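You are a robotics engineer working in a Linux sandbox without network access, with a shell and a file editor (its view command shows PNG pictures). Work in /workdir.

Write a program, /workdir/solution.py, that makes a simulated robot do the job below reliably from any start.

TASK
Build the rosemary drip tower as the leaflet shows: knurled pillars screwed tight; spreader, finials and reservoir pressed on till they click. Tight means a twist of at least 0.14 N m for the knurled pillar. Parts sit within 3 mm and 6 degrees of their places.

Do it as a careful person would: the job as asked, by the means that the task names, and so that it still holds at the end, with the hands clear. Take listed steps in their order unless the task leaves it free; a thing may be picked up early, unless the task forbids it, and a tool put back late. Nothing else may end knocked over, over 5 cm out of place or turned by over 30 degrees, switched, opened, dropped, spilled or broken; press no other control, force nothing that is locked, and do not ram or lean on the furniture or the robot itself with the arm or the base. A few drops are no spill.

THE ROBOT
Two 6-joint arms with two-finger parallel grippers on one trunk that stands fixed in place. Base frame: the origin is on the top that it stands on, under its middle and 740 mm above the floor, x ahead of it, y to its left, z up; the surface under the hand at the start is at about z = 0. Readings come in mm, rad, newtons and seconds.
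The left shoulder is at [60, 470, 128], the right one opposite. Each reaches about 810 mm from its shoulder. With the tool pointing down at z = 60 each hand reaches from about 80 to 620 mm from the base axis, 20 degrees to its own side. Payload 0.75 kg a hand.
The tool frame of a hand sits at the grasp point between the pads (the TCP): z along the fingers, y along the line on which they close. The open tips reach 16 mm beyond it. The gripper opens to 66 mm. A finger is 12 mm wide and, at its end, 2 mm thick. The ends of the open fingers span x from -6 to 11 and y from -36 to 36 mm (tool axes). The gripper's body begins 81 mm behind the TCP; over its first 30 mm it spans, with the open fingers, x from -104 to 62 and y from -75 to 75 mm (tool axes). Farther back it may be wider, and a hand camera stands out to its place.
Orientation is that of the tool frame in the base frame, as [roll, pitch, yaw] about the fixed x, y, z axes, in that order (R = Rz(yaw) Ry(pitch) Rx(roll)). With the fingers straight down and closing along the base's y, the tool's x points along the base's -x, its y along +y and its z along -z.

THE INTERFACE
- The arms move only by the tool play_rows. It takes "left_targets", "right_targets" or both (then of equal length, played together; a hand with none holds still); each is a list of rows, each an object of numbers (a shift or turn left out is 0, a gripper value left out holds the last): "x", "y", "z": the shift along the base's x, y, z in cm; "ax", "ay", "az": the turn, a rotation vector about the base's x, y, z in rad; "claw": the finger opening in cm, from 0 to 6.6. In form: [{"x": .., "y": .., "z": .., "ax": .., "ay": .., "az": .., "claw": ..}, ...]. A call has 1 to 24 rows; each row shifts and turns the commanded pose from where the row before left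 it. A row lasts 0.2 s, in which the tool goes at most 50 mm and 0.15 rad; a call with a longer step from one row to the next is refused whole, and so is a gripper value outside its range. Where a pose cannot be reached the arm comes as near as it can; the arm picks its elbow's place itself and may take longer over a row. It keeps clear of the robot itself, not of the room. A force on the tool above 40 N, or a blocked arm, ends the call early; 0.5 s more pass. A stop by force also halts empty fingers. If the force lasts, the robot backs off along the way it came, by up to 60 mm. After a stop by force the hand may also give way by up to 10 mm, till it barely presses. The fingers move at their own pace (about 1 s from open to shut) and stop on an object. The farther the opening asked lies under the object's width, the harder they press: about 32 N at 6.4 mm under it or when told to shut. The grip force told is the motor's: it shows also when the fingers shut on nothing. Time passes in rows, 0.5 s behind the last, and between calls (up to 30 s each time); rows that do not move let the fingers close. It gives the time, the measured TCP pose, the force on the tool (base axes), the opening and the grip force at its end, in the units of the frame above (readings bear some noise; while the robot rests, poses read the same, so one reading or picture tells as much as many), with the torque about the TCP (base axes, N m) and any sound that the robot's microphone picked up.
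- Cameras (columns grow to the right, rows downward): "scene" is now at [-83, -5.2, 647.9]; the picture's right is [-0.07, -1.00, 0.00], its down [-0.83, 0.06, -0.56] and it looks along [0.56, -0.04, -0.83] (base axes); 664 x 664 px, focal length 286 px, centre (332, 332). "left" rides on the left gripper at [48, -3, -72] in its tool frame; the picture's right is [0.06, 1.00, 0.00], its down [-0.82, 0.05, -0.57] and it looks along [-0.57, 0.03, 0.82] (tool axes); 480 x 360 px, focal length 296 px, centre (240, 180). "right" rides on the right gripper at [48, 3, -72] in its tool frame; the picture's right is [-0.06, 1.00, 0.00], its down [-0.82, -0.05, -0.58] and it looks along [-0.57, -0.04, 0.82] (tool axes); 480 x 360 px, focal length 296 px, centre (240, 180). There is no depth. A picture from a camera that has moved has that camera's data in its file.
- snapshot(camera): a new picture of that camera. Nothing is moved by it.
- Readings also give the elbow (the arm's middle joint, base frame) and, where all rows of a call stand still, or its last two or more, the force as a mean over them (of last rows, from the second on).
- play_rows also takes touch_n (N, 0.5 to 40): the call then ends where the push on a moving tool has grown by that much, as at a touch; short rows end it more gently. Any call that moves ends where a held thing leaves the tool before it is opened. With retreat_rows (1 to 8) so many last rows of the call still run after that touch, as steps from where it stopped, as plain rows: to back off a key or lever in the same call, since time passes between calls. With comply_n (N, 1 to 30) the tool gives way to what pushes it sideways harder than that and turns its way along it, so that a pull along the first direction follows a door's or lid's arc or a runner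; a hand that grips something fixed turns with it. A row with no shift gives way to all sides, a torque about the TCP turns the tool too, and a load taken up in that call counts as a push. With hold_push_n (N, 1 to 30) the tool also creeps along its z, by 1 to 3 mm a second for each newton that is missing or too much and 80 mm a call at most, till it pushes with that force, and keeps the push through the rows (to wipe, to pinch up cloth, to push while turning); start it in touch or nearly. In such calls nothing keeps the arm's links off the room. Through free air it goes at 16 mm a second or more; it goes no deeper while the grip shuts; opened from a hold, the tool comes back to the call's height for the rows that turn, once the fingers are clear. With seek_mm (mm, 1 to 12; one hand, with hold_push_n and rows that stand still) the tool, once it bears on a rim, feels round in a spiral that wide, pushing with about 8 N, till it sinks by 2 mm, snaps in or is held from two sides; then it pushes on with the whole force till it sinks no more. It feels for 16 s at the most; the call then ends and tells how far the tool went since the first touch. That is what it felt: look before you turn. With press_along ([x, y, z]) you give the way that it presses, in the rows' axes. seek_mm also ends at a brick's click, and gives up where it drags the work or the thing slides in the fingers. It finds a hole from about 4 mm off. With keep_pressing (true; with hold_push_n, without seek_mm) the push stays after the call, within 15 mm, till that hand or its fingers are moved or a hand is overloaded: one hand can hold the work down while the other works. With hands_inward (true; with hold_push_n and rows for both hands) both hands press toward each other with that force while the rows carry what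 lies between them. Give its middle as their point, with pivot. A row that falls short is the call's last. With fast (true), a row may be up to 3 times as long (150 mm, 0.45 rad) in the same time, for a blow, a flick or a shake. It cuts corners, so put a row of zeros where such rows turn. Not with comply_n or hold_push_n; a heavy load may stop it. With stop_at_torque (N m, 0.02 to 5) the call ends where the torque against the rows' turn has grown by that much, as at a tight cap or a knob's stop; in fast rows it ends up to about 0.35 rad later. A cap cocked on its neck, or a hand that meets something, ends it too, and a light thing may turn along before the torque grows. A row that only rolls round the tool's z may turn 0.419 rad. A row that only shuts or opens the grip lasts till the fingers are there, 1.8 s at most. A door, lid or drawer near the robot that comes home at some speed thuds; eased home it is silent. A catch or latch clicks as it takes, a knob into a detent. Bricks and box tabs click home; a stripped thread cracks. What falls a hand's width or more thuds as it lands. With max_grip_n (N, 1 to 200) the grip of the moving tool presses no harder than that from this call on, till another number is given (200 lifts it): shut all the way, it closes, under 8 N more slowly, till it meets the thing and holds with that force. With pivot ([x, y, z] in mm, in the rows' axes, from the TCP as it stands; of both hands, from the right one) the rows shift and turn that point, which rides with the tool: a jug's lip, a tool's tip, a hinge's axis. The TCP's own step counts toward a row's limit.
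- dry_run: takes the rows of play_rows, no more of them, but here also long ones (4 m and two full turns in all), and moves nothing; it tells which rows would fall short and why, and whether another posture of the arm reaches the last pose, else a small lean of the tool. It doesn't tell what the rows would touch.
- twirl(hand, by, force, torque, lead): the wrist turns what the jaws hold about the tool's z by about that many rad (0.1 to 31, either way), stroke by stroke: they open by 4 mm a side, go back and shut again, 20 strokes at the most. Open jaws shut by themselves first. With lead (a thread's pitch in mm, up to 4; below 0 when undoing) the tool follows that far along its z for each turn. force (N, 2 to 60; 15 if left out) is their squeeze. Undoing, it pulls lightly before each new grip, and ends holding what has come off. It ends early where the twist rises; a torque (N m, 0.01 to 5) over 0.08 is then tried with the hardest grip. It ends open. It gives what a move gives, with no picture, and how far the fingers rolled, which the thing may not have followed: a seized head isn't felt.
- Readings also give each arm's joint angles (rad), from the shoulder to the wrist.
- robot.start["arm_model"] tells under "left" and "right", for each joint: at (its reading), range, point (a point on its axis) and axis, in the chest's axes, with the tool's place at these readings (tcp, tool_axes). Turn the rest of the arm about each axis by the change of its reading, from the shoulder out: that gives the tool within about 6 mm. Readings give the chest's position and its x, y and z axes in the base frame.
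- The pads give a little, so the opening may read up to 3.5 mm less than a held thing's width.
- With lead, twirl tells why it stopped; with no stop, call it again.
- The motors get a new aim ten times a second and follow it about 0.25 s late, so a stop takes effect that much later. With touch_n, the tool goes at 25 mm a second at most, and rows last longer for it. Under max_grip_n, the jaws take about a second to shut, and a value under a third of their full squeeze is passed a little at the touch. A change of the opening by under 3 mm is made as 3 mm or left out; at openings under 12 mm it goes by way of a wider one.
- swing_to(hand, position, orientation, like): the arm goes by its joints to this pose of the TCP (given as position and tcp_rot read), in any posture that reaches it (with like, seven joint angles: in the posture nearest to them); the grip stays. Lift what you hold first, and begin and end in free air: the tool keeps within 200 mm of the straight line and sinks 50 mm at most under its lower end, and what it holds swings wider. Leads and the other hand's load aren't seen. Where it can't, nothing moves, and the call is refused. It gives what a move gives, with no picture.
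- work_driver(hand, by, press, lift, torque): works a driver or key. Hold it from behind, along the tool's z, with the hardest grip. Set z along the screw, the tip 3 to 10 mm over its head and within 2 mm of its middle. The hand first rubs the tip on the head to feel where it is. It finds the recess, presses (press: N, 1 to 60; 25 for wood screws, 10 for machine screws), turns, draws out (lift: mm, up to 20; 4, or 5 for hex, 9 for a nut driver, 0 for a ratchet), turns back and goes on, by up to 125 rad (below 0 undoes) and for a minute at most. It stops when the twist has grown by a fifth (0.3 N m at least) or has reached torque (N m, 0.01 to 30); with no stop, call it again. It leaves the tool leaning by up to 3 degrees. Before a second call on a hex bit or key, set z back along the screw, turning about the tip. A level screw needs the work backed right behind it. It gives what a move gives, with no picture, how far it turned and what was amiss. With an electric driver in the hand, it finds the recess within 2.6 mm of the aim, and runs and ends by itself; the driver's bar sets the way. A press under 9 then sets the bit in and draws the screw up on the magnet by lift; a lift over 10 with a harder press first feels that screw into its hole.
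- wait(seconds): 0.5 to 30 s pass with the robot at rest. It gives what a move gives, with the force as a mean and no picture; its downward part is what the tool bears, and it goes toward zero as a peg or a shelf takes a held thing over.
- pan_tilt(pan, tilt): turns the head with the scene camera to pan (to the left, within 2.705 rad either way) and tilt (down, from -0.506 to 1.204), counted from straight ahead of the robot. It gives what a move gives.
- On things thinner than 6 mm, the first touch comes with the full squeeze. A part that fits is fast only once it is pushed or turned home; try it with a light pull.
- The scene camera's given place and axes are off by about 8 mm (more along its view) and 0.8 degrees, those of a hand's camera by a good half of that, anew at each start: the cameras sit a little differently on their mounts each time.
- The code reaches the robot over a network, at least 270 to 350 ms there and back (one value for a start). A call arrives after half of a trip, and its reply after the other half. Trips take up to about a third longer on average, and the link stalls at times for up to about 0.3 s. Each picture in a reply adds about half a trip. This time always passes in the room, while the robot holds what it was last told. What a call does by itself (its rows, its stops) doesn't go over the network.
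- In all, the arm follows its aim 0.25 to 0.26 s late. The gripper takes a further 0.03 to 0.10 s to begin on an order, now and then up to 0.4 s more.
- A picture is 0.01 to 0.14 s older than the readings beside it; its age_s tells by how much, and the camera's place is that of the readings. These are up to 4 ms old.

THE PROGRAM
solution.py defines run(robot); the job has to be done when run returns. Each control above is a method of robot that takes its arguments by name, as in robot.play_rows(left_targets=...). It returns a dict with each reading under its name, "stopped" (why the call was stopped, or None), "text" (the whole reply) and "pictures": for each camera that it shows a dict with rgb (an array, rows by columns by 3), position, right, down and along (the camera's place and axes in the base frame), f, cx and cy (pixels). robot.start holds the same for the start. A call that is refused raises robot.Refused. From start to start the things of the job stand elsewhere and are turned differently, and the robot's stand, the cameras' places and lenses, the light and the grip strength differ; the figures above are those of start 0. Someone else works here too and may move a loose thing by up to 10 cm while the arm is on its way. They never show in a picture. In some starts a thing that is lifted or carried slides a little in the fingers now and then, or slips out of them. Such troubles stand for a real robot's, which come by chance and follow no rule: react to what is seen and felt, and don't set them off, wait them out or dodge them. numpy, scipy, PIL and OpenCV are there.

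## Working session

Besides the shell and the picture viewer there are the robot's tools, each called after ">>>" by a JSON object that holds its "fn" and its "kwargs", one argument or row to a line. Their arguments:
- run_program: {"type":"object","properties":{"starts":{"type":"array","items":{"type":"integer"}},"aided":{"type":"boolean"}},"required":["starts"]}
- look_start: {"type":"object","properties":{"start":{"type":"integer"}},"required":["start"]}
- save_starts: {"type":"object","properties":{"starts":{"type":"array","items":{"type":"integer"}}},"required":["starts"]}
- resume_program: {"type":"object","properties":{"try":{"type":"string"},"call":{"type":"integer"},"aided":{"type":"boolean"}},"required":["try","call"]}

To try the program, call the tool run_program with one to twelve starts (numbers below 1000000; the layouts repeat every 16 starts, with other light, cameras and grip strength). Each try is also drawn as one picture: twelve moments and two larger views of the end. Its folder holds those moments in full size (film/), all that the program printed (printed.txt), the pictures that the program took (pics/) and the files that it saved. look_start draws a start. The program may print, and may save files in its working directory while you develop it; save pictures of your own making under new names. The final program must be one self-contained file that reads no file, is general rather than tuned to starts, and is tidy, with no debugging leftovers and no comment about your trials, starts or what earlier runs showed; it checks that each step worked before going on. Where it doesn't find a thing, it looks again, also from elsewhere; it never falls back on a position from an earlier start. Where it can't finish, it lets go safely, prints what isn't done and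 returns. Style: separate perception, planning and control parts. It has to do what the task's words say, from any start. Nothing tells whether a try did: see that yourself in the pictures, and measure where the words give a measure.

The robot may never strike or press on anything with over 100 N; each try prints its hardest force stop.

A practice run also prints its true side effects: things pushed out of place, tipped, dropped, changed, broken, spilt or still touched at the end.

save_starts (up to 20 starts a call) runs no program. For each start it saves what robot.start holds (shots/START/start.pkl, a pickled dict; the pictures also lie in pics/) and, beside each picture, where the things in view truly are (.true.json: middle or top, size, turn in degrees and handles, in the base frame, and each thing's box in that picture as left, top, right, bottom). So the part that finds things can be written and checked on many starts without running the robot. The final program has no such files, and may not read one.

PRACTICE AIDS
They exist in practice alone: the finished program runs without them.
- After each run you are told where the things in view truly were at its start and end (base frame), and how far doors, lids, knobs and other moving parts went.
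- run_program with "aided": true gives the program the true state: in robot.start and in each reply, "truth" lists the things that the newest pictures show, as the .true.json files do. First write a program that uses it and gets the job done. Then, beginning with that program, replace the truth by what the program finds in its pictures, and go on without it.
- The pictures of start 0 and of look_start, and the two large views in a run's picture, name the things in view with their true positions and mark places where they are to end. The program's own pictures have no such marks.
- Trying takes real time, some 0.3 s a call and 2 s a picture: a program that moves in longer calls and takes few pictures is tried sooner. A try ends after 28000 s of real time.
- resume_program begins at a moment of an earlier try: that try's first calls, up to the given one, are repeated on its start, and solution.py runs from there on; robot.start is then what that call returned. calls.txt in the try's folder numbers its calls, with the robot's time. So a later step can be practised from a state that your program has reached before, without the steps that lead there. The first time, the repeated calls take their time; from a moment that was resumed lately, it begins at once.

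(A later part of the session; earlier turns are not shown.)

>>> {"fn": "run_program", "kwargs": {
  "starts": [52,53,54,55,56,57]
}}

```text
start 52: the program ran to its end; ended at 2244 s after 1710 calls; force stops 0; side effects: none; picture: runs/032_start52/film.png
truly, at the start (base frame, mm): tower base middle [269.0, 11.0, 17.0], turned -98.0 degrees; drip saucer middle [227.0, -187.0, 7.0], turned 77.0 degrees; beaker middle [281.0, -371.0, 26.0], turned 177.0 degrees; plain pillar middle [420.0, 205.0, 58.0], turned -90.0 degrees; plain pillar middle [345.0, 205.0, 58.0], turned -90.0 degrees; dark shelf middle [393.0, 46.0, 16.0], turned -86.0 degrees; pale shelf middle [469.0, 51.0, 16.0], turned -86.0 degrees; herb chamber middle [349.0, -202.0, 31.0], turned -3.0 degrees; stem filter middle [536.0, -349.0, 35.0], turned 63.0 degrees; rosemary basket middle [506.0, 381.0, 19.0], turned 144.0 degrees; drip nozzle middle [434.0, -189.0, 46.0], turned -96.0 degrees; sealing ring middle [473.0, 191.0, 4.0], turned -34.0 degrees; reservoir lid middle [561.0, -252.0, 8.0], turned 31.0 degrees; vent stopper middle [428.0, -248.0, 41.0], turned -96.0 degrees; knurled pillar middle [420.0, 345.0, 63.0], turned -90.0 degrees; finial middle [174.0, 158.0, 11.0], turned 76.0 degrees
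truly, at the end (base frame, mm): tower base middle [267.0, 10.0, 17.0], turned -98.0 degrees; drip saucer middle [266.0, 10.0, 27.0], turned 77.0 degrees; beaker middle [267.0, 9.0, 51.0], turned -139.0 degrees; plain pillar middle [277.0, 78.0, 166.0], turned -119.0 degrees; plain pillar middle [257.0, -57.0, 166.0], turned -133.0 degrees; dark shelf middle [266.0, 10.0, 112.0], turned -98.0 degrees; pale shelf middle [267.0, 10.0, 202.0], turned -98.0 degrees; herb chamber middle [266.0, 9.0, 115.0], turned 24.0 degrees; rosemary basket middle [266.0, 10.0, 139.0], turned 100.0 degrees; drip nozzle middle [266.0, 9.0, 212.0], turned -67.0 degrees; sealing ring middle [266.0, 10.0, 220.0], turned -95.0 degrees; reservoir lid middle [266.0, 10.0, 280.0], turned 91.0 degrees; vent stopper middle [265.0, 9.0, 288.0], turned -51.0 degrees; knurled pillar middle [257.0, -57.0, 75.0], turned -150.0 degrees; finial middle [277.0, 78.0, 217.0], turned 91.0 degrees; knurled pillar middle [277.0, 78.0, 75.0], turned -134.0 degrees
Trying again: the chamber does not go in.
The tower is built.

start 53: the program ran to its end; ended at 1736 s after 1228 calls; force stops 1, the hardest at 40 N; side effects: none; picture: runs/032_start53/film.png
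truly, at the start (base frame, mm): tower base middle [176.0, -37.0, 17.0], turned -87.0 degrees; drip saucer middle [141.0, -223.0, 7.0], turned -1.0 degrees; beaker middle [72.0, -335.0, 26.0], turned 166.0 degrees; plain pillar middle [370.0, 105.0, 58.0], turned -90.0 degrees; plain pillar middle [295.0, 105.0, 58.0], turned -90.0 degrees; dark shelf middle [333.0, -54.0, 16.0], turned -90.0 degrees; pale shelf middle [409.0, -54.0, 16.0], turned -90.0 degrees; herb chamber middle [533.0, -337.0, 31.0], turned 98.0 degrees; stem filter middle [312.0, -375.0, 35.0], turned 85.0 degrees; rosemary basket middle [207.0, 197.0, 27.0], turned -96.0 degrees; drip nozzle middle [384.0, -280.0, 46.0], turned -86.0 degrees; sealing ring middle [455.0, 191.0, 4.0], turned 158.0 degrees; reservoir lid middle [181.0, -324.0, 8.0], turned 132.0 degrees; vent stopper middle [388.0, -340.0, 41.0], turned -86.0 degrees; knurled pillar middle [370.0, 245.0, 63.0], turned -90.0 degrees; finial middle [34.0, 107.0, 11.0], turned 0.0 degrees
truly, at the end (base frame, mm): tower base middle [176.0, -35.0, 17.0], turned -87.0 degrees; drip saucer middle [175.0, -34.0, 27.0], turned -3.0 degrees; beaker middle [175.0, -33.0, 51.0], turned -164.0 degrees; plain pillar middle [172.0, 33.0, 166.0], turned -120.0 degrees; plain pillar middle [179.0, -103.0, 166.0], turned -77.0 degrees; dark shelf middle [175.0, -35.0, 112.0], turned -87.0 degrees; pale shelf middle [174.0, -34.0, 202.0], turned -87.0 degrees; herb chamber middle [176.0, -35.0, 115.0], turned 68.0 degrees; rosemary basket middle [176.0, -35.0, 139.0], turned -112.0 degrees; drip nozzle middle [175.0, -34.0, 212.0], turned -37.0 degrees; reservoir lid middle [175.0, -35.0, 280.0], turned 54.0 degrees; vent stopper middle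 [175.0, -34.0, 288.0], turned -26.0 degrees; knurled pillar middle [179.0, -103.0, 75.0], turned -135.0 degrees; finial middle [179.0, -103.0, 217.0], turned 76.0 degrees; knurled pillar middle [172.0, 33.0, 75.0], turned -136.0 degrees; finial middle [172.0, 33.0, 217.0], turned 164.0 degrees
A view is left out: there is no room for the camera.
A view is left out: there is no room for the camera.
Trying again: row 4 (row 4: the arm would meet the robot's body; short by 4.0 mm and 0.0 rad).
A view is left out: row 15 (row 15: the arm would meet the robot's body; short by 6.0 mm and 0.0 rad).
A view is left out: there is no room for the camera.
The tower is built.

start 54: the program ran to its end; ended at 1661 s after 1159 calls; force stops 2, the hardest at 40 N; side effects: none; picture: runs/032_start54/film.png
truly, at the start (base frame, mm): tower base middle [280.0, 2.0, 17.0], turned -88.0 degrees; drip saucer middle [238.0, -232.0, 7.0], turned 62.0 degrees; beaker middle [349.0, -198.0, 26.0], turned 66.0 degrees; plain pillar middle [420.0, 155.0, 58.0], turned -90.0 degrees; plain pillar middle [345.0, 155.0, 58.0], turned -90.0 degrees; dark shelf middle [392.0, 11.0, 16.0], turned -90.0 degrees; pale shelf middle [468.0, 11.0, 16.0], turned -90.0 degrees; herb chamber middle [241.0, -148.0, 31.0], turned -6.0 degrees; stem filter middle [87.0, -176.0, 35.0], turned -163.0 degrees; rosemary basket middle [512.0, 312.0, 19.0], turned 50.0 degrees; drip nozzle middle [444.0, -230.0, 46.0], turned -92.0 degrees; sealing ring middle [364.0, 360.0, 4.0], turned -117.0 degrees; reservoir lid middle [363.0, -381.0, 8.0], turned 168.0 degrees; vent stopper middle [441.0, -290.0, 41.0], turned -92.0 degrees; knurled pillar middle [420.0, 295.0, 63.0],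 turned -90.0 degrees; finial middle [481.0, 182.0, 11.0], turned -141.0 degrees
truly, at the end (base frame, mm): tower base middle [279.0, 3.0, 17.0], turned -89.0 degrees; drip saucer middle [279.0, 3.0, 27.0], turned 62.0 degrees; beaker middle [280.0, 4.0, 51.0], turned 81.0 degrees; plain pillar middle [277.0, 70.0, 166.0], turned -105.0 degrees; plain pillar middle [281.0, -65.0, 166.0], turned -105.0 degrees; dark shelf middle [280.0, 3.0, 112.0], turned -88.0 degrees; pale shelf middle [279.0, 3.0, 202.0], turned -88.0 degrees; herb chamber middle [279.0, 4.0, 115.0], turned 25.0 degrees; rosemary basket middle [280.0, 4.0, 139.0], turned 8.0 degrees; drip nozzle middle [279.0, 3.0, 212.0], turned -63.0 degrees; sealing ring middle [279.0, 3.0, 220.0], turned -101.0 degrees; reservoir lid middle [280.0, 4.0, 280.0], turned -118.0 degrees; vent stopper middle [279.0, 4.0, 288.0], turned -63.0 degrees; knurled pillar middle [281.0, -65.0, 75.0], turned -121.0 degrees; finial middle [281.0, -65.0, 217.0], turned 143.0 degrees; knurled pillar middle [277.0, 71.0, 75.0], turned -120.0 degrees
The tower is built.

start 55: the program ran to its end; ended at 2044 s after 1535 calls; force stops 1, the hardest at 40 N; side effects: none; picture: runs/032_start55/film.png
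truly, at the start (base frame, mm): tower base middle [189.0, 57.0, 17.0], turned 83.0 degrees; drip saucer middle [152.0, -115.0, 7.0], turned 81.0 degrees; beaker middle [70.0, -170.0, 26.0], turned 89.0 degrees; plain pillar middle [370.0, 205.0, 58.0], turned -90.0 degrees; plain pillar middle [295.0, 205.0, 58.0], turned -90.0 degrees; dark shelf middle [327.0, 66.0, 16.0], turned -98.0 degrees; pale shelf middle [402.0, 57.0, 16.0], turned -98.0 degrees; herb chamber middle [292.0, -228.0, 31.0], turned 100.0 degrees; stem filter middle [493.0, -280.0, 35.0], turned -154.0 degrees; rosemary basket middle [230.0, 317.0, 27.0], turned -68.0 degrees; drip nozzle middle [405.0, -198.0, 46.0], turned -94.0 degrees; sealing ring middle [461.0, 288.0, 4.0], turned 0.0 degrees; reservoir lid middle [102.0, -300.0, 8.0], turned 139.0 degrees; vent stopper middle [401.0, -258.0, 41.0], turned -94.0 degrees; knurled pillar middle [370.0, 345.0, 63.0], turned -90.0 degrees; finial middle [239.0, 396.0, 9.0], turned -4.0 degrees
truly, at the end (base frame, mm): tower base middle [188.0, 57.0, 17.0], turned 83.0 degrees; drip saucer middle [187.0, 56.0, 27.0], turned 96.0 degrees; beaker middle [187.0, 55.0, 51.0], turned 74.0 degrees; plain pillar middle [196.0, 124.0, 166.0], turned -118.0 degrees; plain pillar middle [180.0, -11.0, 166.0], turned -123.0 degrees; dark shelf middle [187.0, 57.0, 112.0], turned -97.0 degrees; pale shelf middle [187.0, 56.0, 202.0], turned -97.0 degrees; herb chamber middle [188.0, 58.0, 115.0], turned 142.0 degrees; rosemary basket middle [188.0, 58.0, 139.0], turned -98.0 degrees; drip nozzle middle [186.0, 55.0, 212.0], turned -63.0 degrees; sealing ring middle [186.0, 56.0, 220.0], turned 15.0 degrees; reservoir lid middle [186.0, 55.0,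 280.0], turned 22.0 degrees; vent stopper middle [186.0, 54.0, 288.0], turned -94.0 degrees; knurled pillar middle [196.0, 125.0, 75.0], turned -134.0 degrees; finial middle [196.0, 124.0, 217.0], turned -142.0 degrees; knurled pillar middle [180.0, -10.0, 75.0], turned -119.0 degrees
A view is left out: there is no room for the camera.
Trying again: the finial does not sit right.
The tower is built.

start 56: the program ran to its end; ended at 1813 s after 1235 calls; force stops 0; side effects: none; picture: runs/032_start56/film.png
truly, at the start (base frame, mm): tower base middle [240.0, -60.0, 17.0], turned -90.0 degrees; drip saucer middle [531.0, -388.0, 7.0], turned -171.0 degrees; beaker middle [34.0, -333.0, 26.0], turned 22.0 degrees; plain pillar middle [370.0, 105.0, 58.0], turned -90.0 degrees; plain pillar middle [295.0, 105.0, 58.0], turned -90.0 degrees; dark shelf middle [354.0, -60.0, 16.0], turned -90.0 degrees; pale shelf middle [430.0, -60.0, 16.0], turned -90.0 degrees; herb chamber middle [258.0, -397.0, 31.0], turned -70.0 degrees; stem filter middle [205.0, -318.0, 35.0], turned 171.0 degrees; rosemary basket middle [455.0, 280.0, 19.0], turned -123.0 degrees; drip nozzle middle [424.0, -328.0, 46.0], turned -88.0 degrees; sealing ring middle [132.0, 110.0, 4.0], turned -75.0 degrees; reservoir lid middle [223.0, -224.0, 8.0], turned 114.0 degrees; vent stopper middle [426.0, -388.0, 41.0], turned -88.0 degrees; knurled pillar middle [370.0, 245.0, 63.0], turned -90.0 degrees; finial middle [462.0, 189.0, 11.0], turned -15.0 degrees
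truly, at the end (base frame, mm): tower base middle [240.0, -61.0, 17.0], turned -90.0 degrees; drip saucer middle [240.0, -62.0, 27.0], turned -124.0 degrees; beaker middle [241.0, -61.0, 51.0], turned -23.0 degrees; plain pillar middle [240.0, -129.0, 166.0], turned -132.0 degrees; plain pillar middle [240.0, 7.0, 166.0], turned -94.0 degrees; dark shelf middle [240.0, -61.0, 112.0], turned -90.0 degrees; pale shelf middle [240.0, -61.0, 202.0], turned -90.0 degrees; herb chamber middle [241.0, -61.0, 115.0], turned 5.0 degrees; stem filter middle [241.0, -62.0, 132.0], turned -173.0 degrees; rosemary basket middle [241.0, -62.0, 139.0], turned 162.0 degrees; drip nozzle middle [240.0, -62.0, 212.0], turned -43.0 degrees; reservoir lid middle [240.0, -61.0, 280.0], turned 144.0 degrees; vent stopper middle [241.0, -62.0, 288.0], turned -31.0 degrees; knurled pillar middle [240.0, -129.0, 75.0], turned -134.0 degrees; finial middle [240.0, -129.0, 217.0], turned -16.0 degrees; knurled pillar middle [240.0, 7.0, 75.0], turned -114.0 degrees
Trying again: the beaker is not where it should be.
A view is left out: row 15 (row 15: the arm would meet the robot's body; short by 6.0 mm and 0.0 rad).
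Trying again: the left hand finds no free way.
Trying again: stopped in row 7 (right hand): the held thing left the tool; the commanded pose is now the measured one.
The tower is built.

start 57: the program ran to its end; ended at 1822 s after 1238 calls; force stops 0; side effects: none; picture: runs/032_start57/film.png
truly, at the start (base frame, mm): tower base middle [292.0, 5.0, 17.0], turned -87.0 degrees; drip saucer middle [190.0, -256.0, 7.0], turned 131.0 degrees; beaker middle [109.0, -41.0, 26.0], turned 123.0 degrees; plain pillar middle [419.0, 159.0, 58.0], turned -89.0 degrees; plain pillar middle [344.0, 158.0, 58.0], turned -89.0 degrees; dark shelf middle [404.0, -10.0, 16.0], turned -90.0 degrees; pale shelf middle [480.0, -10.0, 16.0], turned -90.0 degrees; herb chamber middle [513.0, -264.0, 31.0], turned -89.0 degrees; stem filter middle [598.0, -270.0, 35.0], turned -26.0 degrees; rosemary basket middle [247.0, 197.0, 27.0], turned 17.0 degrees; drip nozzle middle [446.0, -259.0, 46.0], turned -93.0 degrees; sealing ring middle [105.0, 199.0, 4.0], turned 34.0 degrees; reservoir lid middle [332.0, -298.0, 8.0], turned -43.0 degrees; vent stopper middle [443.0, -319.0, 41.0], turned -93.0 degrees; knurled pillar middle [416.0, 299.0, 63.0], turned -89.0 degrees; finial middle [487.0, 152.0, 11.0], turned 117.0 degrees
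truly, at the end (base frame, mm): tower base middle [292.0, 4.0, 17.0], turned -87.0 degrees; drip saucer middle [292.0, 4.0, 27.0], turned 130.0 degrees; beaker middle [293.0, 3.0, 51.0], turned 123.0 degrees; plain pillar middle [288.0, 72.0, 166.0], turned -105.0 degrees; plain pillar middle [296.0, -64.0, 166.0], turned -103.0 degrees; dark shelf middle [291.0, 3.0, 112.0], turned -87.0 degrees; pale shelf middle [292.0, 5.0, 202.0], turned -87.0 degrees; herb chamber middle [291.0, 2.0, 115.0], turned -12.0 degrees; rosemary basket middle [290.0, 1.0, 139.0], turned 18.0 degrees; drip nozzle middle [292.0, 5.0, 212.0], turned -63.0 degrees; sealing ring middle [292.0, 5.0, 220.0], turned 64.0 degrees; reservoir lid middle [292.0, 4.0, 280.0], turned 17.0 degrees; vent stopper middle [292.0, 5.0, 288.0], turned -18.0 degrees; knurled pillar middle [296.0, -64.0, 75.0], turned -149.0 degrees; finial middle [288.0, 72.0, 217.0], turned 73.0 degrees; knurled pillar middle [288.0, 72.0, 75.0], turned -119.0 degrees
The tower is built.
```

```bash
cd /workdir && cp solution.py sol_v032.py; ls runs/032_start57 runs/032_start57/film | head -40
```

```text
runs/032_start57:
calls.txt
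film
film.png
pics
printed.txt
solution.py

runs/032_start57/film:
00_0s.png
01_44s.png
02_95s.png
03_166s.png
04_262s.png
05_414s.png
06_675s.png
07_831s.png
08_1022s.png
09_1257s.png
10_1553s.png
11_1822s.png
```

View /workdir/runs/032_start57/film.png

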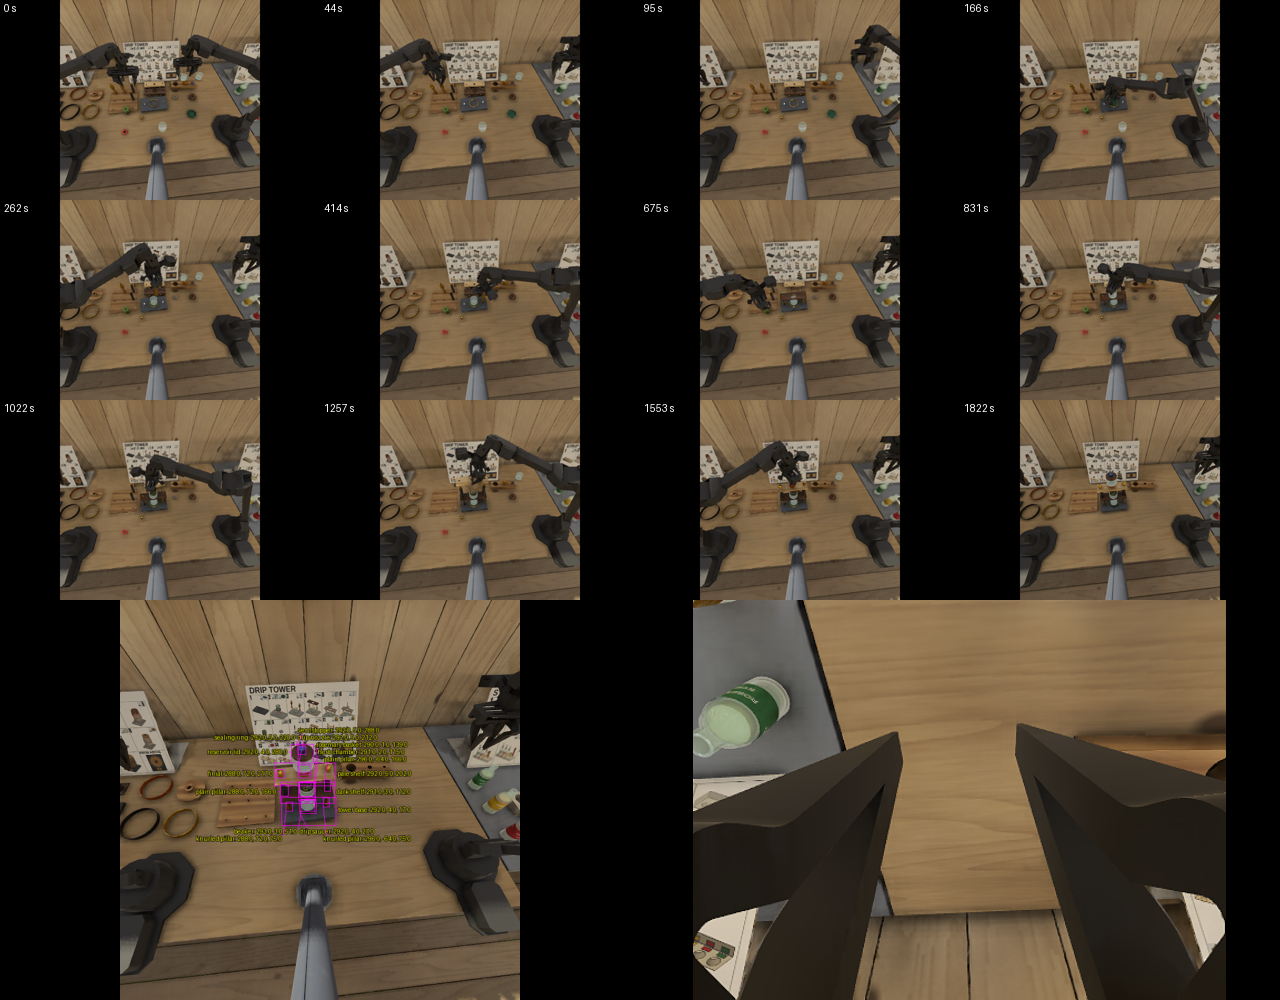

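```bash
cd /workdir && cat dev/tail.py; cat dev/tr.py; grep -h "^END" runs/02[4-9]*/out.txt runs/03*/out.txt | cut -c1-330
```

```text
# ---- dev harness ----
import pickle, time, os, traceback, copy, types
np.set_printoptions(precision=1,suppress=True,linewidth=190)
NAMES={'tower base':'base','drip saucer':'saucer','herb chamber':'chamber','stem filter':'filter','rosemary basket':'basket','drip nozzle':'nozzle','sealing ring':'ring','reservoir lid':'lid','vent stopper':'stopper','spreader disc':'spreader'}
LOG=[]; LOOKS=[]
_print=print; OUT=open('out.txt','w')
def print(*a,**k): _print(*a,file=OUT,flush=True)
say=print
class Spy:
    def __init__(s,r): s.r=r; s.start=r.start; s.Refused=r.Refused; s.n=0
    def __getattr__(s,name):
        def call(**kw):
            o=getattr(s.r,name)(**kw); s.n+=1; s.last=o
            LOG.append((s.n,name,kw,{k:v for k,v in o.items() if k not in('pictures','text') and not k.startswith(('chest','head')) and (k!='truth' or name=='snapshot')}))
            ex=[(k,v) for k,v in o.items() if v is not None and not k.startswith(('left_','right_','chest','head','clock','text','pictures','truth','left joints','right joints','arm_model','stopped in','taken','stops so'))]
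            if ex: print('   !',s.n,str(ex)[:260],flush=True)
            return o
        return call
class Pk(pickle.Pickler):
    def persistent_id(s,o):
        if isinstance(o,Spy): return ('robot',)
        if isinstance(o,Shape): return ('shape',[k for k in SHAPES if SHAPES[k] is o][0])
        if isinstance(o,type) and globals().get(o.__name__) is o and o.__module__==Spy.__module__: return ('class',o.__name__)
class Un(pickle.Unpickler):
    def persistent_load(s,p): return s.robot if p[0]=='robot' else SHAPES[p[1]] if p[0]=='shape' else globals()[p[1]]
import io
def frozen(o):
    f=io.BytesIO(); Pk(f).dump(o); return f.getvalue()
_look,_track,_take=Sight.study,Sight.track,Sight.take
def take(s,camera):
    s.seen=[]; global BEFORE; BEFORE=frozen(s) if KEEP else None; p=_take(s,camera); p.n=s.robot.n; return p
def track(s,picture,body,*a,**k):
    m=_track(s,picture,body,*a,**k); s.seen.append((s.world.bodies.index(body),m and (m.support,m.share,m.count))); return m
def look(s,pic,focus,*a,**k):
    before=BEFORE; n=s.robot.n; side=pic.holder.side
    r=_look(s,pic,focus,*a,**k); W=s.world; h=W.hands[side]; truth=s.robot.last.get('truth')
    LOOKS.append(dict(n=n,side=side,focus=W.bodies.index(focus),cam=h.pose@h.mount,mount=h.mount,tool=h.pose,opening=h.opening,wood=s.wood[side],bodies=[(b.kind,b.pose,b.lost) for b in W.bodies],seen=s.seen,truth=truth))
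    if KEEP: os.makedirs('looks',exist_ok=True); open(f'looks/{n}.pkl','wb').write(before)
    m=dict(s.seen).get(W.bodies.index(focus)); txt=''
    e0=[W.all_of('base')[0].middle-t['centre'] for t in truth or [] if t['name']=='tower base']; s.e0=e0[0] if e0 else getattr(s,'e0',0)
    for b in [focus]:
        T=[t for t in truth or [] if NAMES.get(t['name'],t['name'])==b.kind]
        if T:
            t=min(T,key=lambda t:np.linalg.norm(b.middle-t['centre']))
            if np.linalg.norm(b.middle-t['centre'])<60 or len(W.all_of(b.kind))==1: txt+=f"err {b.middle-t['centre']-s.e0} tilt {tilt_of(b.pose)/DEG:.0f}/{t['tilt']} z {t['foot_top_z'][0]}"
    print('    look',n,'%.2f/%.2f'%m[:2] if m else None,txt,' '.join('%s%d'%(W.bodies[i].kind[:3],100*m[0]) for i,m in s.seen[:-1] if m),flush=True)
    return r
Sight.study,Sight.track,Sight.take=look,track,take
_fit=Job.fit
def fit(s,step,number):
    if len(s.tower.get(step.kind,[]))>number: return
    if STOP and step.kind==STOP: raise SystemExit
    open(f'ck{s.robot.n}.pkl','wb').write(frozen(s)); print(f'== {step.kind} {number} call {s.robot.n} cpu {time.process_time():.0f}',flush=True)
    return _fit(s,step,number)
Job.fit=fit
_prep=Job.prepare
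Job.prepare=lambda s: s.tower or _prep(s)
def run(robot):
    cv2.setNumThreads(1); spy=Spy(robot); LOG.append((0,'start',{},{k:v for k,v in robot.start.items() if k!='pictures'}))
    try:
        if RESUME:
            u=Un(open(RESUME,'rb')); u.robot=spy; job=u.load(); spy.n=int(RESUME.split('ck')[-1][:-4])
            job.at_work=Fitter(job.arms['left'],job.sight)
        else: job=Job(spy)
        globals().get('experiment',Job.do)(job)
    except SystemExit: pass
    except BaseException: print(traceback.format_exc()); _print(traceback.format_exc()[-300:])
    pickle.dump((LOG,LOOKS),open('log.pkl','wb')); _print('cpu',round(time.process_time()),'calls',spy.n,(' \n'+open('out.txt').read()).splitlines()[-1][:110])
_do=Job.do
def do(s):
    _do(s); last={}
    for T in [o['truth'] for n,name,kw,o in LOG if o.get('truth')][-8:]+[s.robot.snapshot(camera='scene').get('truth') or []]:
        for t in T: last[t['name']]=t
    if 'tower base' in last:
        b=np.array(last['tower base']['centre']); l=open('out.txt').read().splitlines()[-1]
        print('END',' '.join('%s%s%s'%(k.split()[-1][:4],(np.array(t['centre'])-b)[:2].astype(int),'/%d'%t['tilt'] if t['tilt'] else '') for k,t in last.items() if np.hypot(*(np.array(t['centre'])-b)[:2])<20)); print(l)
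Job.do=do
# tr.py RUN a b name... : truth of things at snapshots
exec(open('/workdir/dev/lib.py').read())
LOG,_=runlog(sys.argv[1]); a,b=map(int,sys.argv[2:4]); last=None
for n,name,kw,o in LOG:
    if o.get('truth') and a<=n<=b:
        s=' '.join('%s(%d,%d,%d)%d'%(NAMES.get(t['name'],t['name'])[:4],*t['centre'],t['tilt']) for t in o['truth'] if any(k in t['name'] for k in sys.argv[4:]))
        if s!=last: print(n,s)
        last=s
END base[0 0] sauc[1 0] beak[ 1 -1] shel[1 0] shel[1 0] cham[1 1] filt[0 0] bask[0 1] nozz[2 0] ring[2 0] lid[2 0] stop[3 0] rese[2 0]
END base[0 0] sauc[1 0] beak[ 1 -1] shel[1 0] shel[ 0 -1] cham[ 1 -1] filt[ 2 -1] bask[2 0] nozz[ 1 -2] ring[ 1 -2] lid[ 0 -3] stop[ 0 -3]
END base[0 0] sauc[1 0] beak[1 1] shel[1 0] shel[ 1 -1] cham[2 0] filt[2 0] bask[2 0] nozz[ 1 -1] ring[ 2 -1] lid[ 2 -2] stop[ 2 -2]
END base[0 0] sauc[-1  1] beak[0 1] shel[-1  1] shel[-1  1] cham[-2  2] filt[-2  2] bask[-1  2] nozz[-2  0] ring[-2  1] lid[-3  1] stop[-3  0]/4
END base[0 0] sauc[ 1 -1] beak[1 0] shel[1 0] shel[1 0] cham[ 2 -1] filt[ 1 -1] bask[ 2 -1] nozz[2 0] ring[2 0] lid[ 2 -1] stop[ 2 -2]/1
END base[0 0] sauc[0 1] beak[1 1] shel[1 1] shel[1 1] cham[1 2] filt[1 3] bask[1 3] nozz[2 2] ring[2 2] lid[1 2] stop[1 3]
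END base[0 0] sauc[0 1] beak[0 0] shel[0 0] shel[0 0] cham[ 1 -1] filt[ 1 -1] bask[ 1 -1] nozz[ 0 -1] ring[ 0 -1] lid[ 0 -1] stop[-1 -1]
END base[0 0] sauc[ 0 -1] beak[1 0] shel[ 0 -1] shel[ 0 -1] cham[ 1 -2] filt[ 0 -1] bask[ 0 -2] nozz[-1 -2] ring[-1 -2] lid[ 0 -1] stop[ 0 -2]
END base[0 0] sauc[1 0] beak[ 1 -1] shel[ 0 -1] shel[ 0 -2] cham[ 0 -1] filt[ 0 -1] bask[ 0 -1] nozz[ 0 -2] ring[ 0 -2] lid[ 0 -3] stop[-1 -3]
END base[0 0] sauc[0 1] beak[-1  2] shel[0 0] shel[0 0] cham[ 0 -1] filt[ 0 -1] bask[1 0] nozz[-1  1] ring[0 0] lid[-1  0] stop[0 0]
END base[0 0] sauc[0 1] beak[1 1] shel[ 0 -1] shel[0 0] cham[ 0 -1] filt[ 0 -1] bask[ 0 -1] nozz[0 1] ring[-1  1] lid[-1  1] stop[-1  2]
END base[0 0] sauc[-1 -1] beak[-2 -2] shel[-1 -1] shel[-1 -1] cham[ 0 -1] filt[-1 -2] bask[-1 -1] nozz[-2 -1] ring[-3 -1] lid[-2 -1] stop[-3 -2]
END base[0 0] sauc[0 1] beak[0 0] shel[0 1] shel[0 1] cham[-1  2] filt[-2  2] bask[-2  2] nozz[-1  1] ring[-1  0] lid[-2  1] stop[-2  1]
END base[0 0] sauc[-1  0] beak[-1  1] shel[-1 -1] shel[-1  0] cham[ 0 -1] filt[-1 -1] bask[ 0 -1] nozz[-1  0] ring[-1  0] lid[-2  0] stop[-2  0]
END base[0 0] sauc[-1  1] beak[-2  2] shel[-1  1] cham[-1  2]
END base[0 0] beak[-1 -1] shel[ 0 -1]
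END base[0 0] sauc[-1  1] beak[-1  0] shel[-1  1] shel[1 1] cham[-1  0] filt[0 0] bask[ 0 -1] nozz[0 1] ring[0 1] lid[0 1] stop[-1  1]
END base[0 0] sauc[0 1] beak[0 1] shel[-1  0] shel[-1  0] cham[-2  1] filt[-2  1] bask[-2  2]/1 nozz[-1  0] ring[-2  0]/180 lid[-2  0] stop[-2  0]
END base[0 0] sauc[0 1] beak[0 1] shel[0 0] cham[-1  1] bask[-1  2]
END base[0 0] sauc[0 0] beak[-1  0]
END base[0 0] sauc[0 0] beak[1 1] shel[0 1] cham[1 0] bask[1 0] filt[0 0]
END base[0 0] sauc[0 0] beak[-1 -1] shel[1 0] shel[ 0 -1] cham[1 0] filt[1 0] bask[2 1]
END base[0 0] sauc[-1  0] beak[-1 -1] shel[1 0] cham[ 3 -2] filt[ 2 -2] bask[ 3 -1]
END base[0 0] sauc[0 1] beak[1 1] shel[0 0] cham[ 0 -1] filt[ 1 -1] bask[1 0]
END base[0 0] sauc[-1  1] beak[-2  0] shel[-1  1] shel[0 1] cham[-1  1] bask[0 1] nozz[0 2] ring[0 2] lid[0 2] stop[0 3]/180
END base[0 0] sauc[-1  1] beak[-1  1] shel[-1  0] shel[-1  0] cham[-1  2] filt[-1  2] bask[-1  2] nozz[-2 -1] ring[-2 -1] lid[-2  0] stop[-2  0]
END base[0 0] sauc[1 0] beak[2 1] shel[0 1] shel[1 1] cham[0 1] filt[1 1] bask[1 1] nozz[0 1] ring[0 0] lid[0 1] stop[0 1]
END base[0 0] sauc[0 0] beak[0 0] shel[0 1] shel[1 0] cham[-1  0] filt[-1  0] bask[-1  0]/180 nozz[1 0] ring[1 0] lid[1 0] stop[1 0]
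END base[0 0] sauc[ 0 -1] beak[-1 -2] shel[1 0] shel[-10  -1]/7 cham[2 0] bask[1 0] nozz[-12  -2]/7 ring[-12  -2]/7 stop[-18  -3]/85
END base[0 0] sauc[0 1] beak[0 2] shel[0 1] shel[-1  1] cham[0 1] filt[0 1] bask[0 1]/1 nozz[-1  0] ring[-1  0] lid[-2 -1] stop[-2  0]
```

```bash
cd /workdir && cat src/b_kit.py; cat dev/lib.py
```

```text
# ======================================================================================
# The kit: its shapes and colours
# ======================================================================================


def rod(paint, radius, bottom, top, bevel=0.0, at=(0, 0)):
    end = [(radius, top - bevel), (radius - bevel, top)] if bevel else [(radius, top)]
    return Lathe(paint, [(0, bottom), (radius, bottom), *end, (0, top)], at)


def tube(paint, inner, outer, bottom, top):
    return Lathe(paint, [(inner, bottom), (outer, bottom), (outer, top), (inner, top)], unseen=[0])


def cup(paint, inner, outer, floor, top):
    return Lathe(paint, [(0, 0), (outer, 0), (outer, top), (inner, top), (inner, floor), (0, floor)], unseen=[4])


def turned(paint, *outline, unseen=()):
    return Shape(Lathe(paint, outline, unseen=unseen))


def shelf(paint, hole):
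    return Shape(Slab(paint, (-84.9, -27.9, 0), (84.9, 27.9, 8), [(0, 0, hole), (-SPAN, 0, 5.1), (SPAN, 0, 5.1)]))


SPAN = 68.0
PEGS = list(itertools.product((-75, 0, 75), (-70, 0, 70)))
DOME = [(9.35 * np.cos(a), 12.4 + 9.3 * np.sin(a)) for a in np.arange(6) * 15 * DEG]
SHAPES = {
    "base": Shape(Slab("slate", (-94.3, -54.4, 0.5), (94.3, 54.4, 19.4)), tube("brass", 30.3, 33.8, 20, 24.5),
                  *[rod("steel", 3.8, 20, 33.5, 1.5, (x, 0)) for x in (-SPAN, SPAN)]),
    "saucer": Shape(cup("green", 25.6, 28.9, 4, 13.4)),
    "beaker": Shape(cup("glass", 21.7, 24.6, 3, 52)),
    "knurled pillar": turned("brass", (0, 0), (10.2, 0), (10.2, 15), (6.8, 15), (6.8, 61.6), (12, 61.6), (12, 87.5),
                             (11, 88.5), (4.3, 88.5), (4.3, 109), (3, 110.3), (0, 110.3)),
    "dark shelf": shelf("walnut", 20.7),
    "chamber": turned("glass", (0, 0), (5.7, 0), (17, 10.4), (20, 10.4), (20, 32.6), (26.1, 32.6), (26.1, 62.4),
                      (22.8, 62.4), (22.8, 35), (17, 35), (17, 13), (0, 13), unseen=[1, 2, 4, 8, 9, 10]),
    "filter": turned("steel", (0, 0), (15.8, 0), (15.8, 5), (4, 5), (4, 68), (2.3, 69.8), (0, 69.8), unseen=[3]),
    "basket": Shape(tube("leaf", 5, 21.4, 0, 37.3)),
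    "spreader": Shape(tube("mesh", 4.7, 17.9, 0, 10)),
    "plain pillar": Shape(rod("black", 8.9, 0, 82), rod("brass", 4.3, 82, 100, 1.2)),
    "pale shelf": shelf("maple", 8.6),
    "finial": turned("brass", (0, 0), (9.35, 0), *DOME, (0, 21.7)),
    "nozzle": turned("brass", (0, 0), (2, 0), (7.4, 8), (7.4, 17.5), (17.3, 17.5), (17.3, 28.5), (7.6, 28.5),
                     (7.6, 46.1), (6, 47.8), (0, 47.8)),
    "ring": Shape(tube("red", 8.05, 15.95, 0, 8)),
    "squeezed ring": Shape(tube("red", 7.9, 15.15, 0, 7.8)),
    "reservoir": Shape(Lathe("glass", [(7.5, 12.5), (28, 12.5), (28, 55), (25.1, 55), (25.1, 15.5), (7.5, 15.5)],
                             unseen=[0, 4, 5]), tube("brass", 7.5, 18.3, 0, 12.5)),
    "lid": turned("walnut", (5.65, 0), (24, 0), (24, 7), (28, 7), (28, 15.3), (5.65, 15.3), unseen=[0, 1]),
    "stopper": turned("blue", (0, 0), (4.5, 0), (4.7, 11.5), (9, 11.5), (9, 22.8), (7.4, 24.9), (0, 24.9)),
    "board": Shape(Slab("beech", (-100, -100, 0), (105, 100, 8)), *[rod("beech", 3.5, 8, 17, at=at) for at in PEGS]),
    "rack": Shape(Slab("beech", (-115, -30, 0), (85, 30, 40), [(-77, 0, 21), (0, 0, 8.5), (60, 0, 5.5)])),
    "rails": Shape(*[Slab("beech", (x - 5, -40, 0), (x + 5, 116, 12)) for x in (-45, 45)]),
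    "leaflet": Shape(Slab("paper", (0, -210, 0), (2, 210, 298))),
    "pole": Shape(rod("grey", 56, 0, 78), rod("grey", 36, 78, 230)),
    "arm stand": Shape(rod("grey", 106, 0, 20), rod("grey", 75, 20, 150), Slab("grey", (-200, -55, 0), (0, 55, 85))),
    "head": Shape(rod("grey", 1, -2, -1)),
}

# The height at which a part stands in its holder before the job.
HOLDER_HEIGHTS = {"knurled pillar": 8, "plain pillar": 8, "dark shelf": 12, "pale shelf": 12, "nozzle": 22, "stopper": 28.4}
HOLDERS = {"board", "rack", "rails"}
# Parts that are apt to land on their heads.
TOP_HEAVY = {"stopper"}


@dataclass(frozen=True)
class Step:
    """A part goes on its host with its foot at a height above the host's.

    The two fit closely over the last depth of the way, and loosely over the lead-in before that.
    A part that clicks home then goes on by its travel; a sleeve or a plug drags all the way.
    """
    kind: str
    host: str
    height: float
    depth: float
    lead_in: float = 0.0
    count: int = 1
    fit: str = "loose"
    travel: float = 0.0

    @property
    def drags(self):
        return self.fit in ("sleeve", "plug")


STEPS = (
    Step("saucer", "base", 20, 4.5),
    Step("beaker", "saucer", 4.8, 8.6),
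    Step("knurled pillar", "base", 24, 9.5, count=2, fit="screw"),
    Step("dark shelf", "knurled pillar", 88.3, 22),
    Step("chamber", "dark shelf", -24.4, 22, lead_in=11),
    Step("filter", "chamber", 13.3, 23, lead_in=27),
    Step("basket", "filter", 23, 47, fit="sleeve"),
    Step("spreader", "filter", 61.4, 8.5, fit="click", travel=1.5),
    Step("plain pillar", "knurled pillar", 96.3, 14, count=2),
    Step("pale shelf", "plain pillar", 82, 18),
    Step("finial", "plain pillar", 91.7, 8.5, count=2, fit="click", travel=1.5),
    Step("nozzle", "pale shelf", -10, 12, lead_in=6),
    Step("ring", "nozzle", 28.4, 19.2),
    Step("reservoir", "nozzle", 37.3, 10, fit="click", travel=1.5),
    Step("lid", "reservoir", 48, 7),
    Step("stopper", "lid", 3.8, 11.5, fit="plug"),
)
BASE_TOP, THREAD_PITCH = 20.0, 1.3

# Where a part can be held: its width there, the place along it, and the height that the fingertips reach down to.
SHELF_HOLDS = [(55.8, x, -3) for x in (0, -27, 27, -62, 62)]
HOLDS = {"saucer": [(57.8, 0, 6.5)], "beaker": [(49.2, 0, 30)], "knurled pillar": [(24, 0, 66)],
         "dark shelf": SHELF_HOLDS, "chamber": [(52.2, 0, 40)], "filter": [(8, 0, 52)], "basket": [(42.8, 0, 29.5)],
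         "spreader": [(35.8, 0, 2.8)], "plain pillar": [(17.8, 0, 55), (17.8, 0, 32)], "pale shelf": SHELF_HOLDS,
         "finial": [(18.7, 0, 3)], "nozzle": [(14.6, 0, 31)], "ring": [(31.9, 0, 2)], "reservoir": [(56, 0, 28)],
         "lid": [(56, 0, 8.8)], "stopper": [(17.8, 0, 14.5)]}
# More holds, which serve to move a part that has toppled.
SIDE_HOLDS = {"knurled pillar": [(13.6, 0, 27)], "filter": [(8, 0, 37), (8, 0, 19)], "basket": [(42.8, 0, 13)],
              "plain pillar": [(17.8, 0, 12)], "nozzle": [(34.6, 0, 17.5)], "chamber": [(40, 0, 16)],
              "stopper": [(17.8, 0, 8.5)]}
# The squeeze, in N, for parts that a full grip would squash.
GENTLE_GRIPS = {"ring": 4}
# Where a part can be pressed from above: the fingers' opening, the height at which their tips come to rest,
# and the place across the tips (the tool's x) that bears.
PRESSES = {"basket": (24, 37.3, 7), "spreader": (18, 10, 6), "finial": (8, 20.8, 3.3), "reservoir": (38, 46.5, 3.3),
           "stopper": (6, 24.9, 7.5)}

# Ranges of hue (degrees), saturation and brightness (percent) in a picture balanced on the table's wood.
WOOD = np.array([146.0, 120, 85])
ANY_HUE = (-60, 300)
PAINTS = {
    "slate": [(ANY_HUE, (0, 18), (16, 42))],
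    "brass": [((32, 46), (72, 100), (25, 100)), ((40, 48), (60, 100), (60, 100)), ((44, 60), (35, 100), (82, 100))],
    "steel": [(ANY_HUE, (0, 26), (50, 100))],
    "mesh": [(ANY_HUE, (0, 26), (0, 100))],
    "green": [((125, 160), (30, 100), (5, 58)), ((85, 160), (28, 100), (5, 26))],
    "glass": [((50, 200), (3, 22), (57, 100))],
    "walnut": [((8, 24), (22, 55), (22, 42)), ((15, 28), (42, 70), (12, 26))],
    "maple": [((35, 43), (28, 48), (70, 95)), ((36, 41), (45, 56), (45, 75))],
    "leaf": [((68, 100), (36, 80), (22, 85)), ((48, 75), (42, 80), (12, 36))],
    "black": [(ANY_HUE, (0, 65), (0, 23))],
    "red": [((-6, 9), (60, 100), (22, 90))],
    "blue": [((210, 228), (40, 85), (15, 80))],
    "grey": [(ANY_HUE, (0, 30), (0, 80))],
    "paper": [(ANY_HUE, (0, 20), (55, 100))],
    "beech": [((25, 35), (42, 70), (28, 72))],
}


import os; os.environ['OPENBLAS_NUM_THREADS']='1'
import sys,pickle,glob,time
for f in sorted(glob.glob('/workdir/src/*.py')): exec(compile(open(f).read(),f,'exec'))
np.set_printoptions(precision=2,suppress=True,linewidth=190)
NAMES={'tower base':'base','drip saucer':'saucer','herb chamber':'chamber','stem filter':'filter','rosemary basket':'basket','drip nozzle':'nozzle','sealing ring':'ring','reservoir lid':'lid','vent stopper':'stopper','spreader disc':'spreader'}
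def readpose(o,side):
    r,p,y=o[side+'_tcp_rot']; return pose(o[side+'_position'],rot_z(y)@rot_y(p)@rot_x(r))
def truepose(t): return pose([*t['centre'][:2],t['foot_top_z'][0]],rot_z(t['yaw']*DEG))
def draw(pic,items,size=None,pad=10,sc=2,crop=True,screens=()):
    U=[Outline.of(pic,sh,T,[i for i in [*items,*screens] if i[1] is not T]).pixels for sh,T in items]; U=np.vstack(U) if U else np.zeros((0,2))
    lo,hi=(np.maximum(U.min(0)-pad,0).astype(int),(U.max(0)+pad).astype(int)) if crop and len(U) else (np.zeros(2,int),pic.size)
    im=pic.rgb[:,:,::-1].copy(); im[(cv2.morphologyEx(pic.covered,cv2.MORPH_GRADIENT,np.ones((2,2)))>0)]=(255,200,0); im=im[lo[1]:hi[1],lo[0]:hi[0]]
    if size: sc=size/max(im.shape[:2])
    im=cv2.resize(im,None,fx=sc,fy=sc,interpolation=cv2.INTER_CUBIC)
    for p in (U-lo+.5)*sc-.5: cv2.circle(im,(int(p[0]*8),int(p[1]*8)),6,(255,0,255),-1,cv2.LINE_AA,3)
    return im[::-1,::-1].copy() if pic.size[0]==480 else im
def mont(ims,cols,out='/tmp/m.jpg',labels=None):
    h=max(i.shape[0] for i in ims); w=max(i.shape[1] for i in ims)
    M=np.zeros(((len(ims)+cols-1)//cols*h,cols*w,3),np.uint8)
    for k,i in enumerate(ims):
        M[k//cols*h:k//cols*h+i.shape[0],k%cols*w:k%cols*w+i.shape[1]]=i
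        if labels: cv2.putText(M,labels[k],(k%cols*w+3,k//cols*h+13),0,.45,(0,255,255),1)
    cv2.imwrite(out,M)
class Un(pickle.Unpickler):
    robot=None
    def persistent_load(s,p): return s.robot if p[0]=='robot' else SHAPES[p[1]] if p[0]=='shape' else globals()[p[1]]
def thaw(path): return Un(open(f'/workdir/runs/{path}.pkl','rb')).load()
import json
@functools.cache
def runlog(run): return pickle.load(open(f'/workdir/runs/{run}/log.pkl','rb'))
def shot_of(run,n):
    LOG,_=runlog(run); snaps=[l[0] for l in LOG if l[1]=='snapshot']
    files=sorted(glob.glob(f'/workdir/runs/{run}/pics/*.png'),key=lambda f:int(os.path.basename(f).split('_')[0]))
    f=files[len(files)-len(snaps)+snaps.index(n)]; s=json.load(open(f[:-3]+'json')); s['rgb']=cv2.imread(f)[:,:,::-1]; return s
def look_of(run,n):
    L=[l for l in runlog(run)[1] if l['n']==n][0]; p=Picture(shot_of(run,n),L['wood']); p.pose=L['mount']
    for f in finger_points(FINGER_COVER,L['opening']): p.cover(f)
    p.pose=L['cam']; return L,p
class Replay:
    def __init__(s,run,n): s.run,s.n=run,n
    def snapshot(s,camera): return {'pictures':{camera:shot_of(s.run,s.n)}}
def sight_at(run,n):
    Un.robot=Replay(run,n); return thaw(f'{run}/looks/{n}')
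def pics_of(job,run,ns):
    cams={l[0]:l for l in runlog(run)[0] if l[1]=='snapshot'}; out=[]; keep={h:(h.q,h.opening) for h in job.world.hands.values()}
    for n in ns:
        if n in cams:
            c=cams[n][2]['camera']; job.sight.robot=Replay(run,n)
            if c in SIDES: job.world.hands[c].opening=[l[3][c+'_width'] for l in runlog(run)[0] if l[0]<=n and c+'_width' in l[3]][-1]
            out.append(job.sight.take(c))
    for h,(q,o) in keep.items(): job.world.move_hand(h,q); h.opening=o
    return out
def cks_of(run): return sorted(int(f.split('ck')[-1][:-4]) for f in glob.glob(f'/workdir/runs/{run}/ck*.pkl'))
def backdrop_of(run):
    n=cks_of(run)[0]; j=thaw(f'{run}/ck{n}'); j.sight.keep_backdrop(pics_of(j,run,range(n))[:29]); return j.sight.backdrop
```

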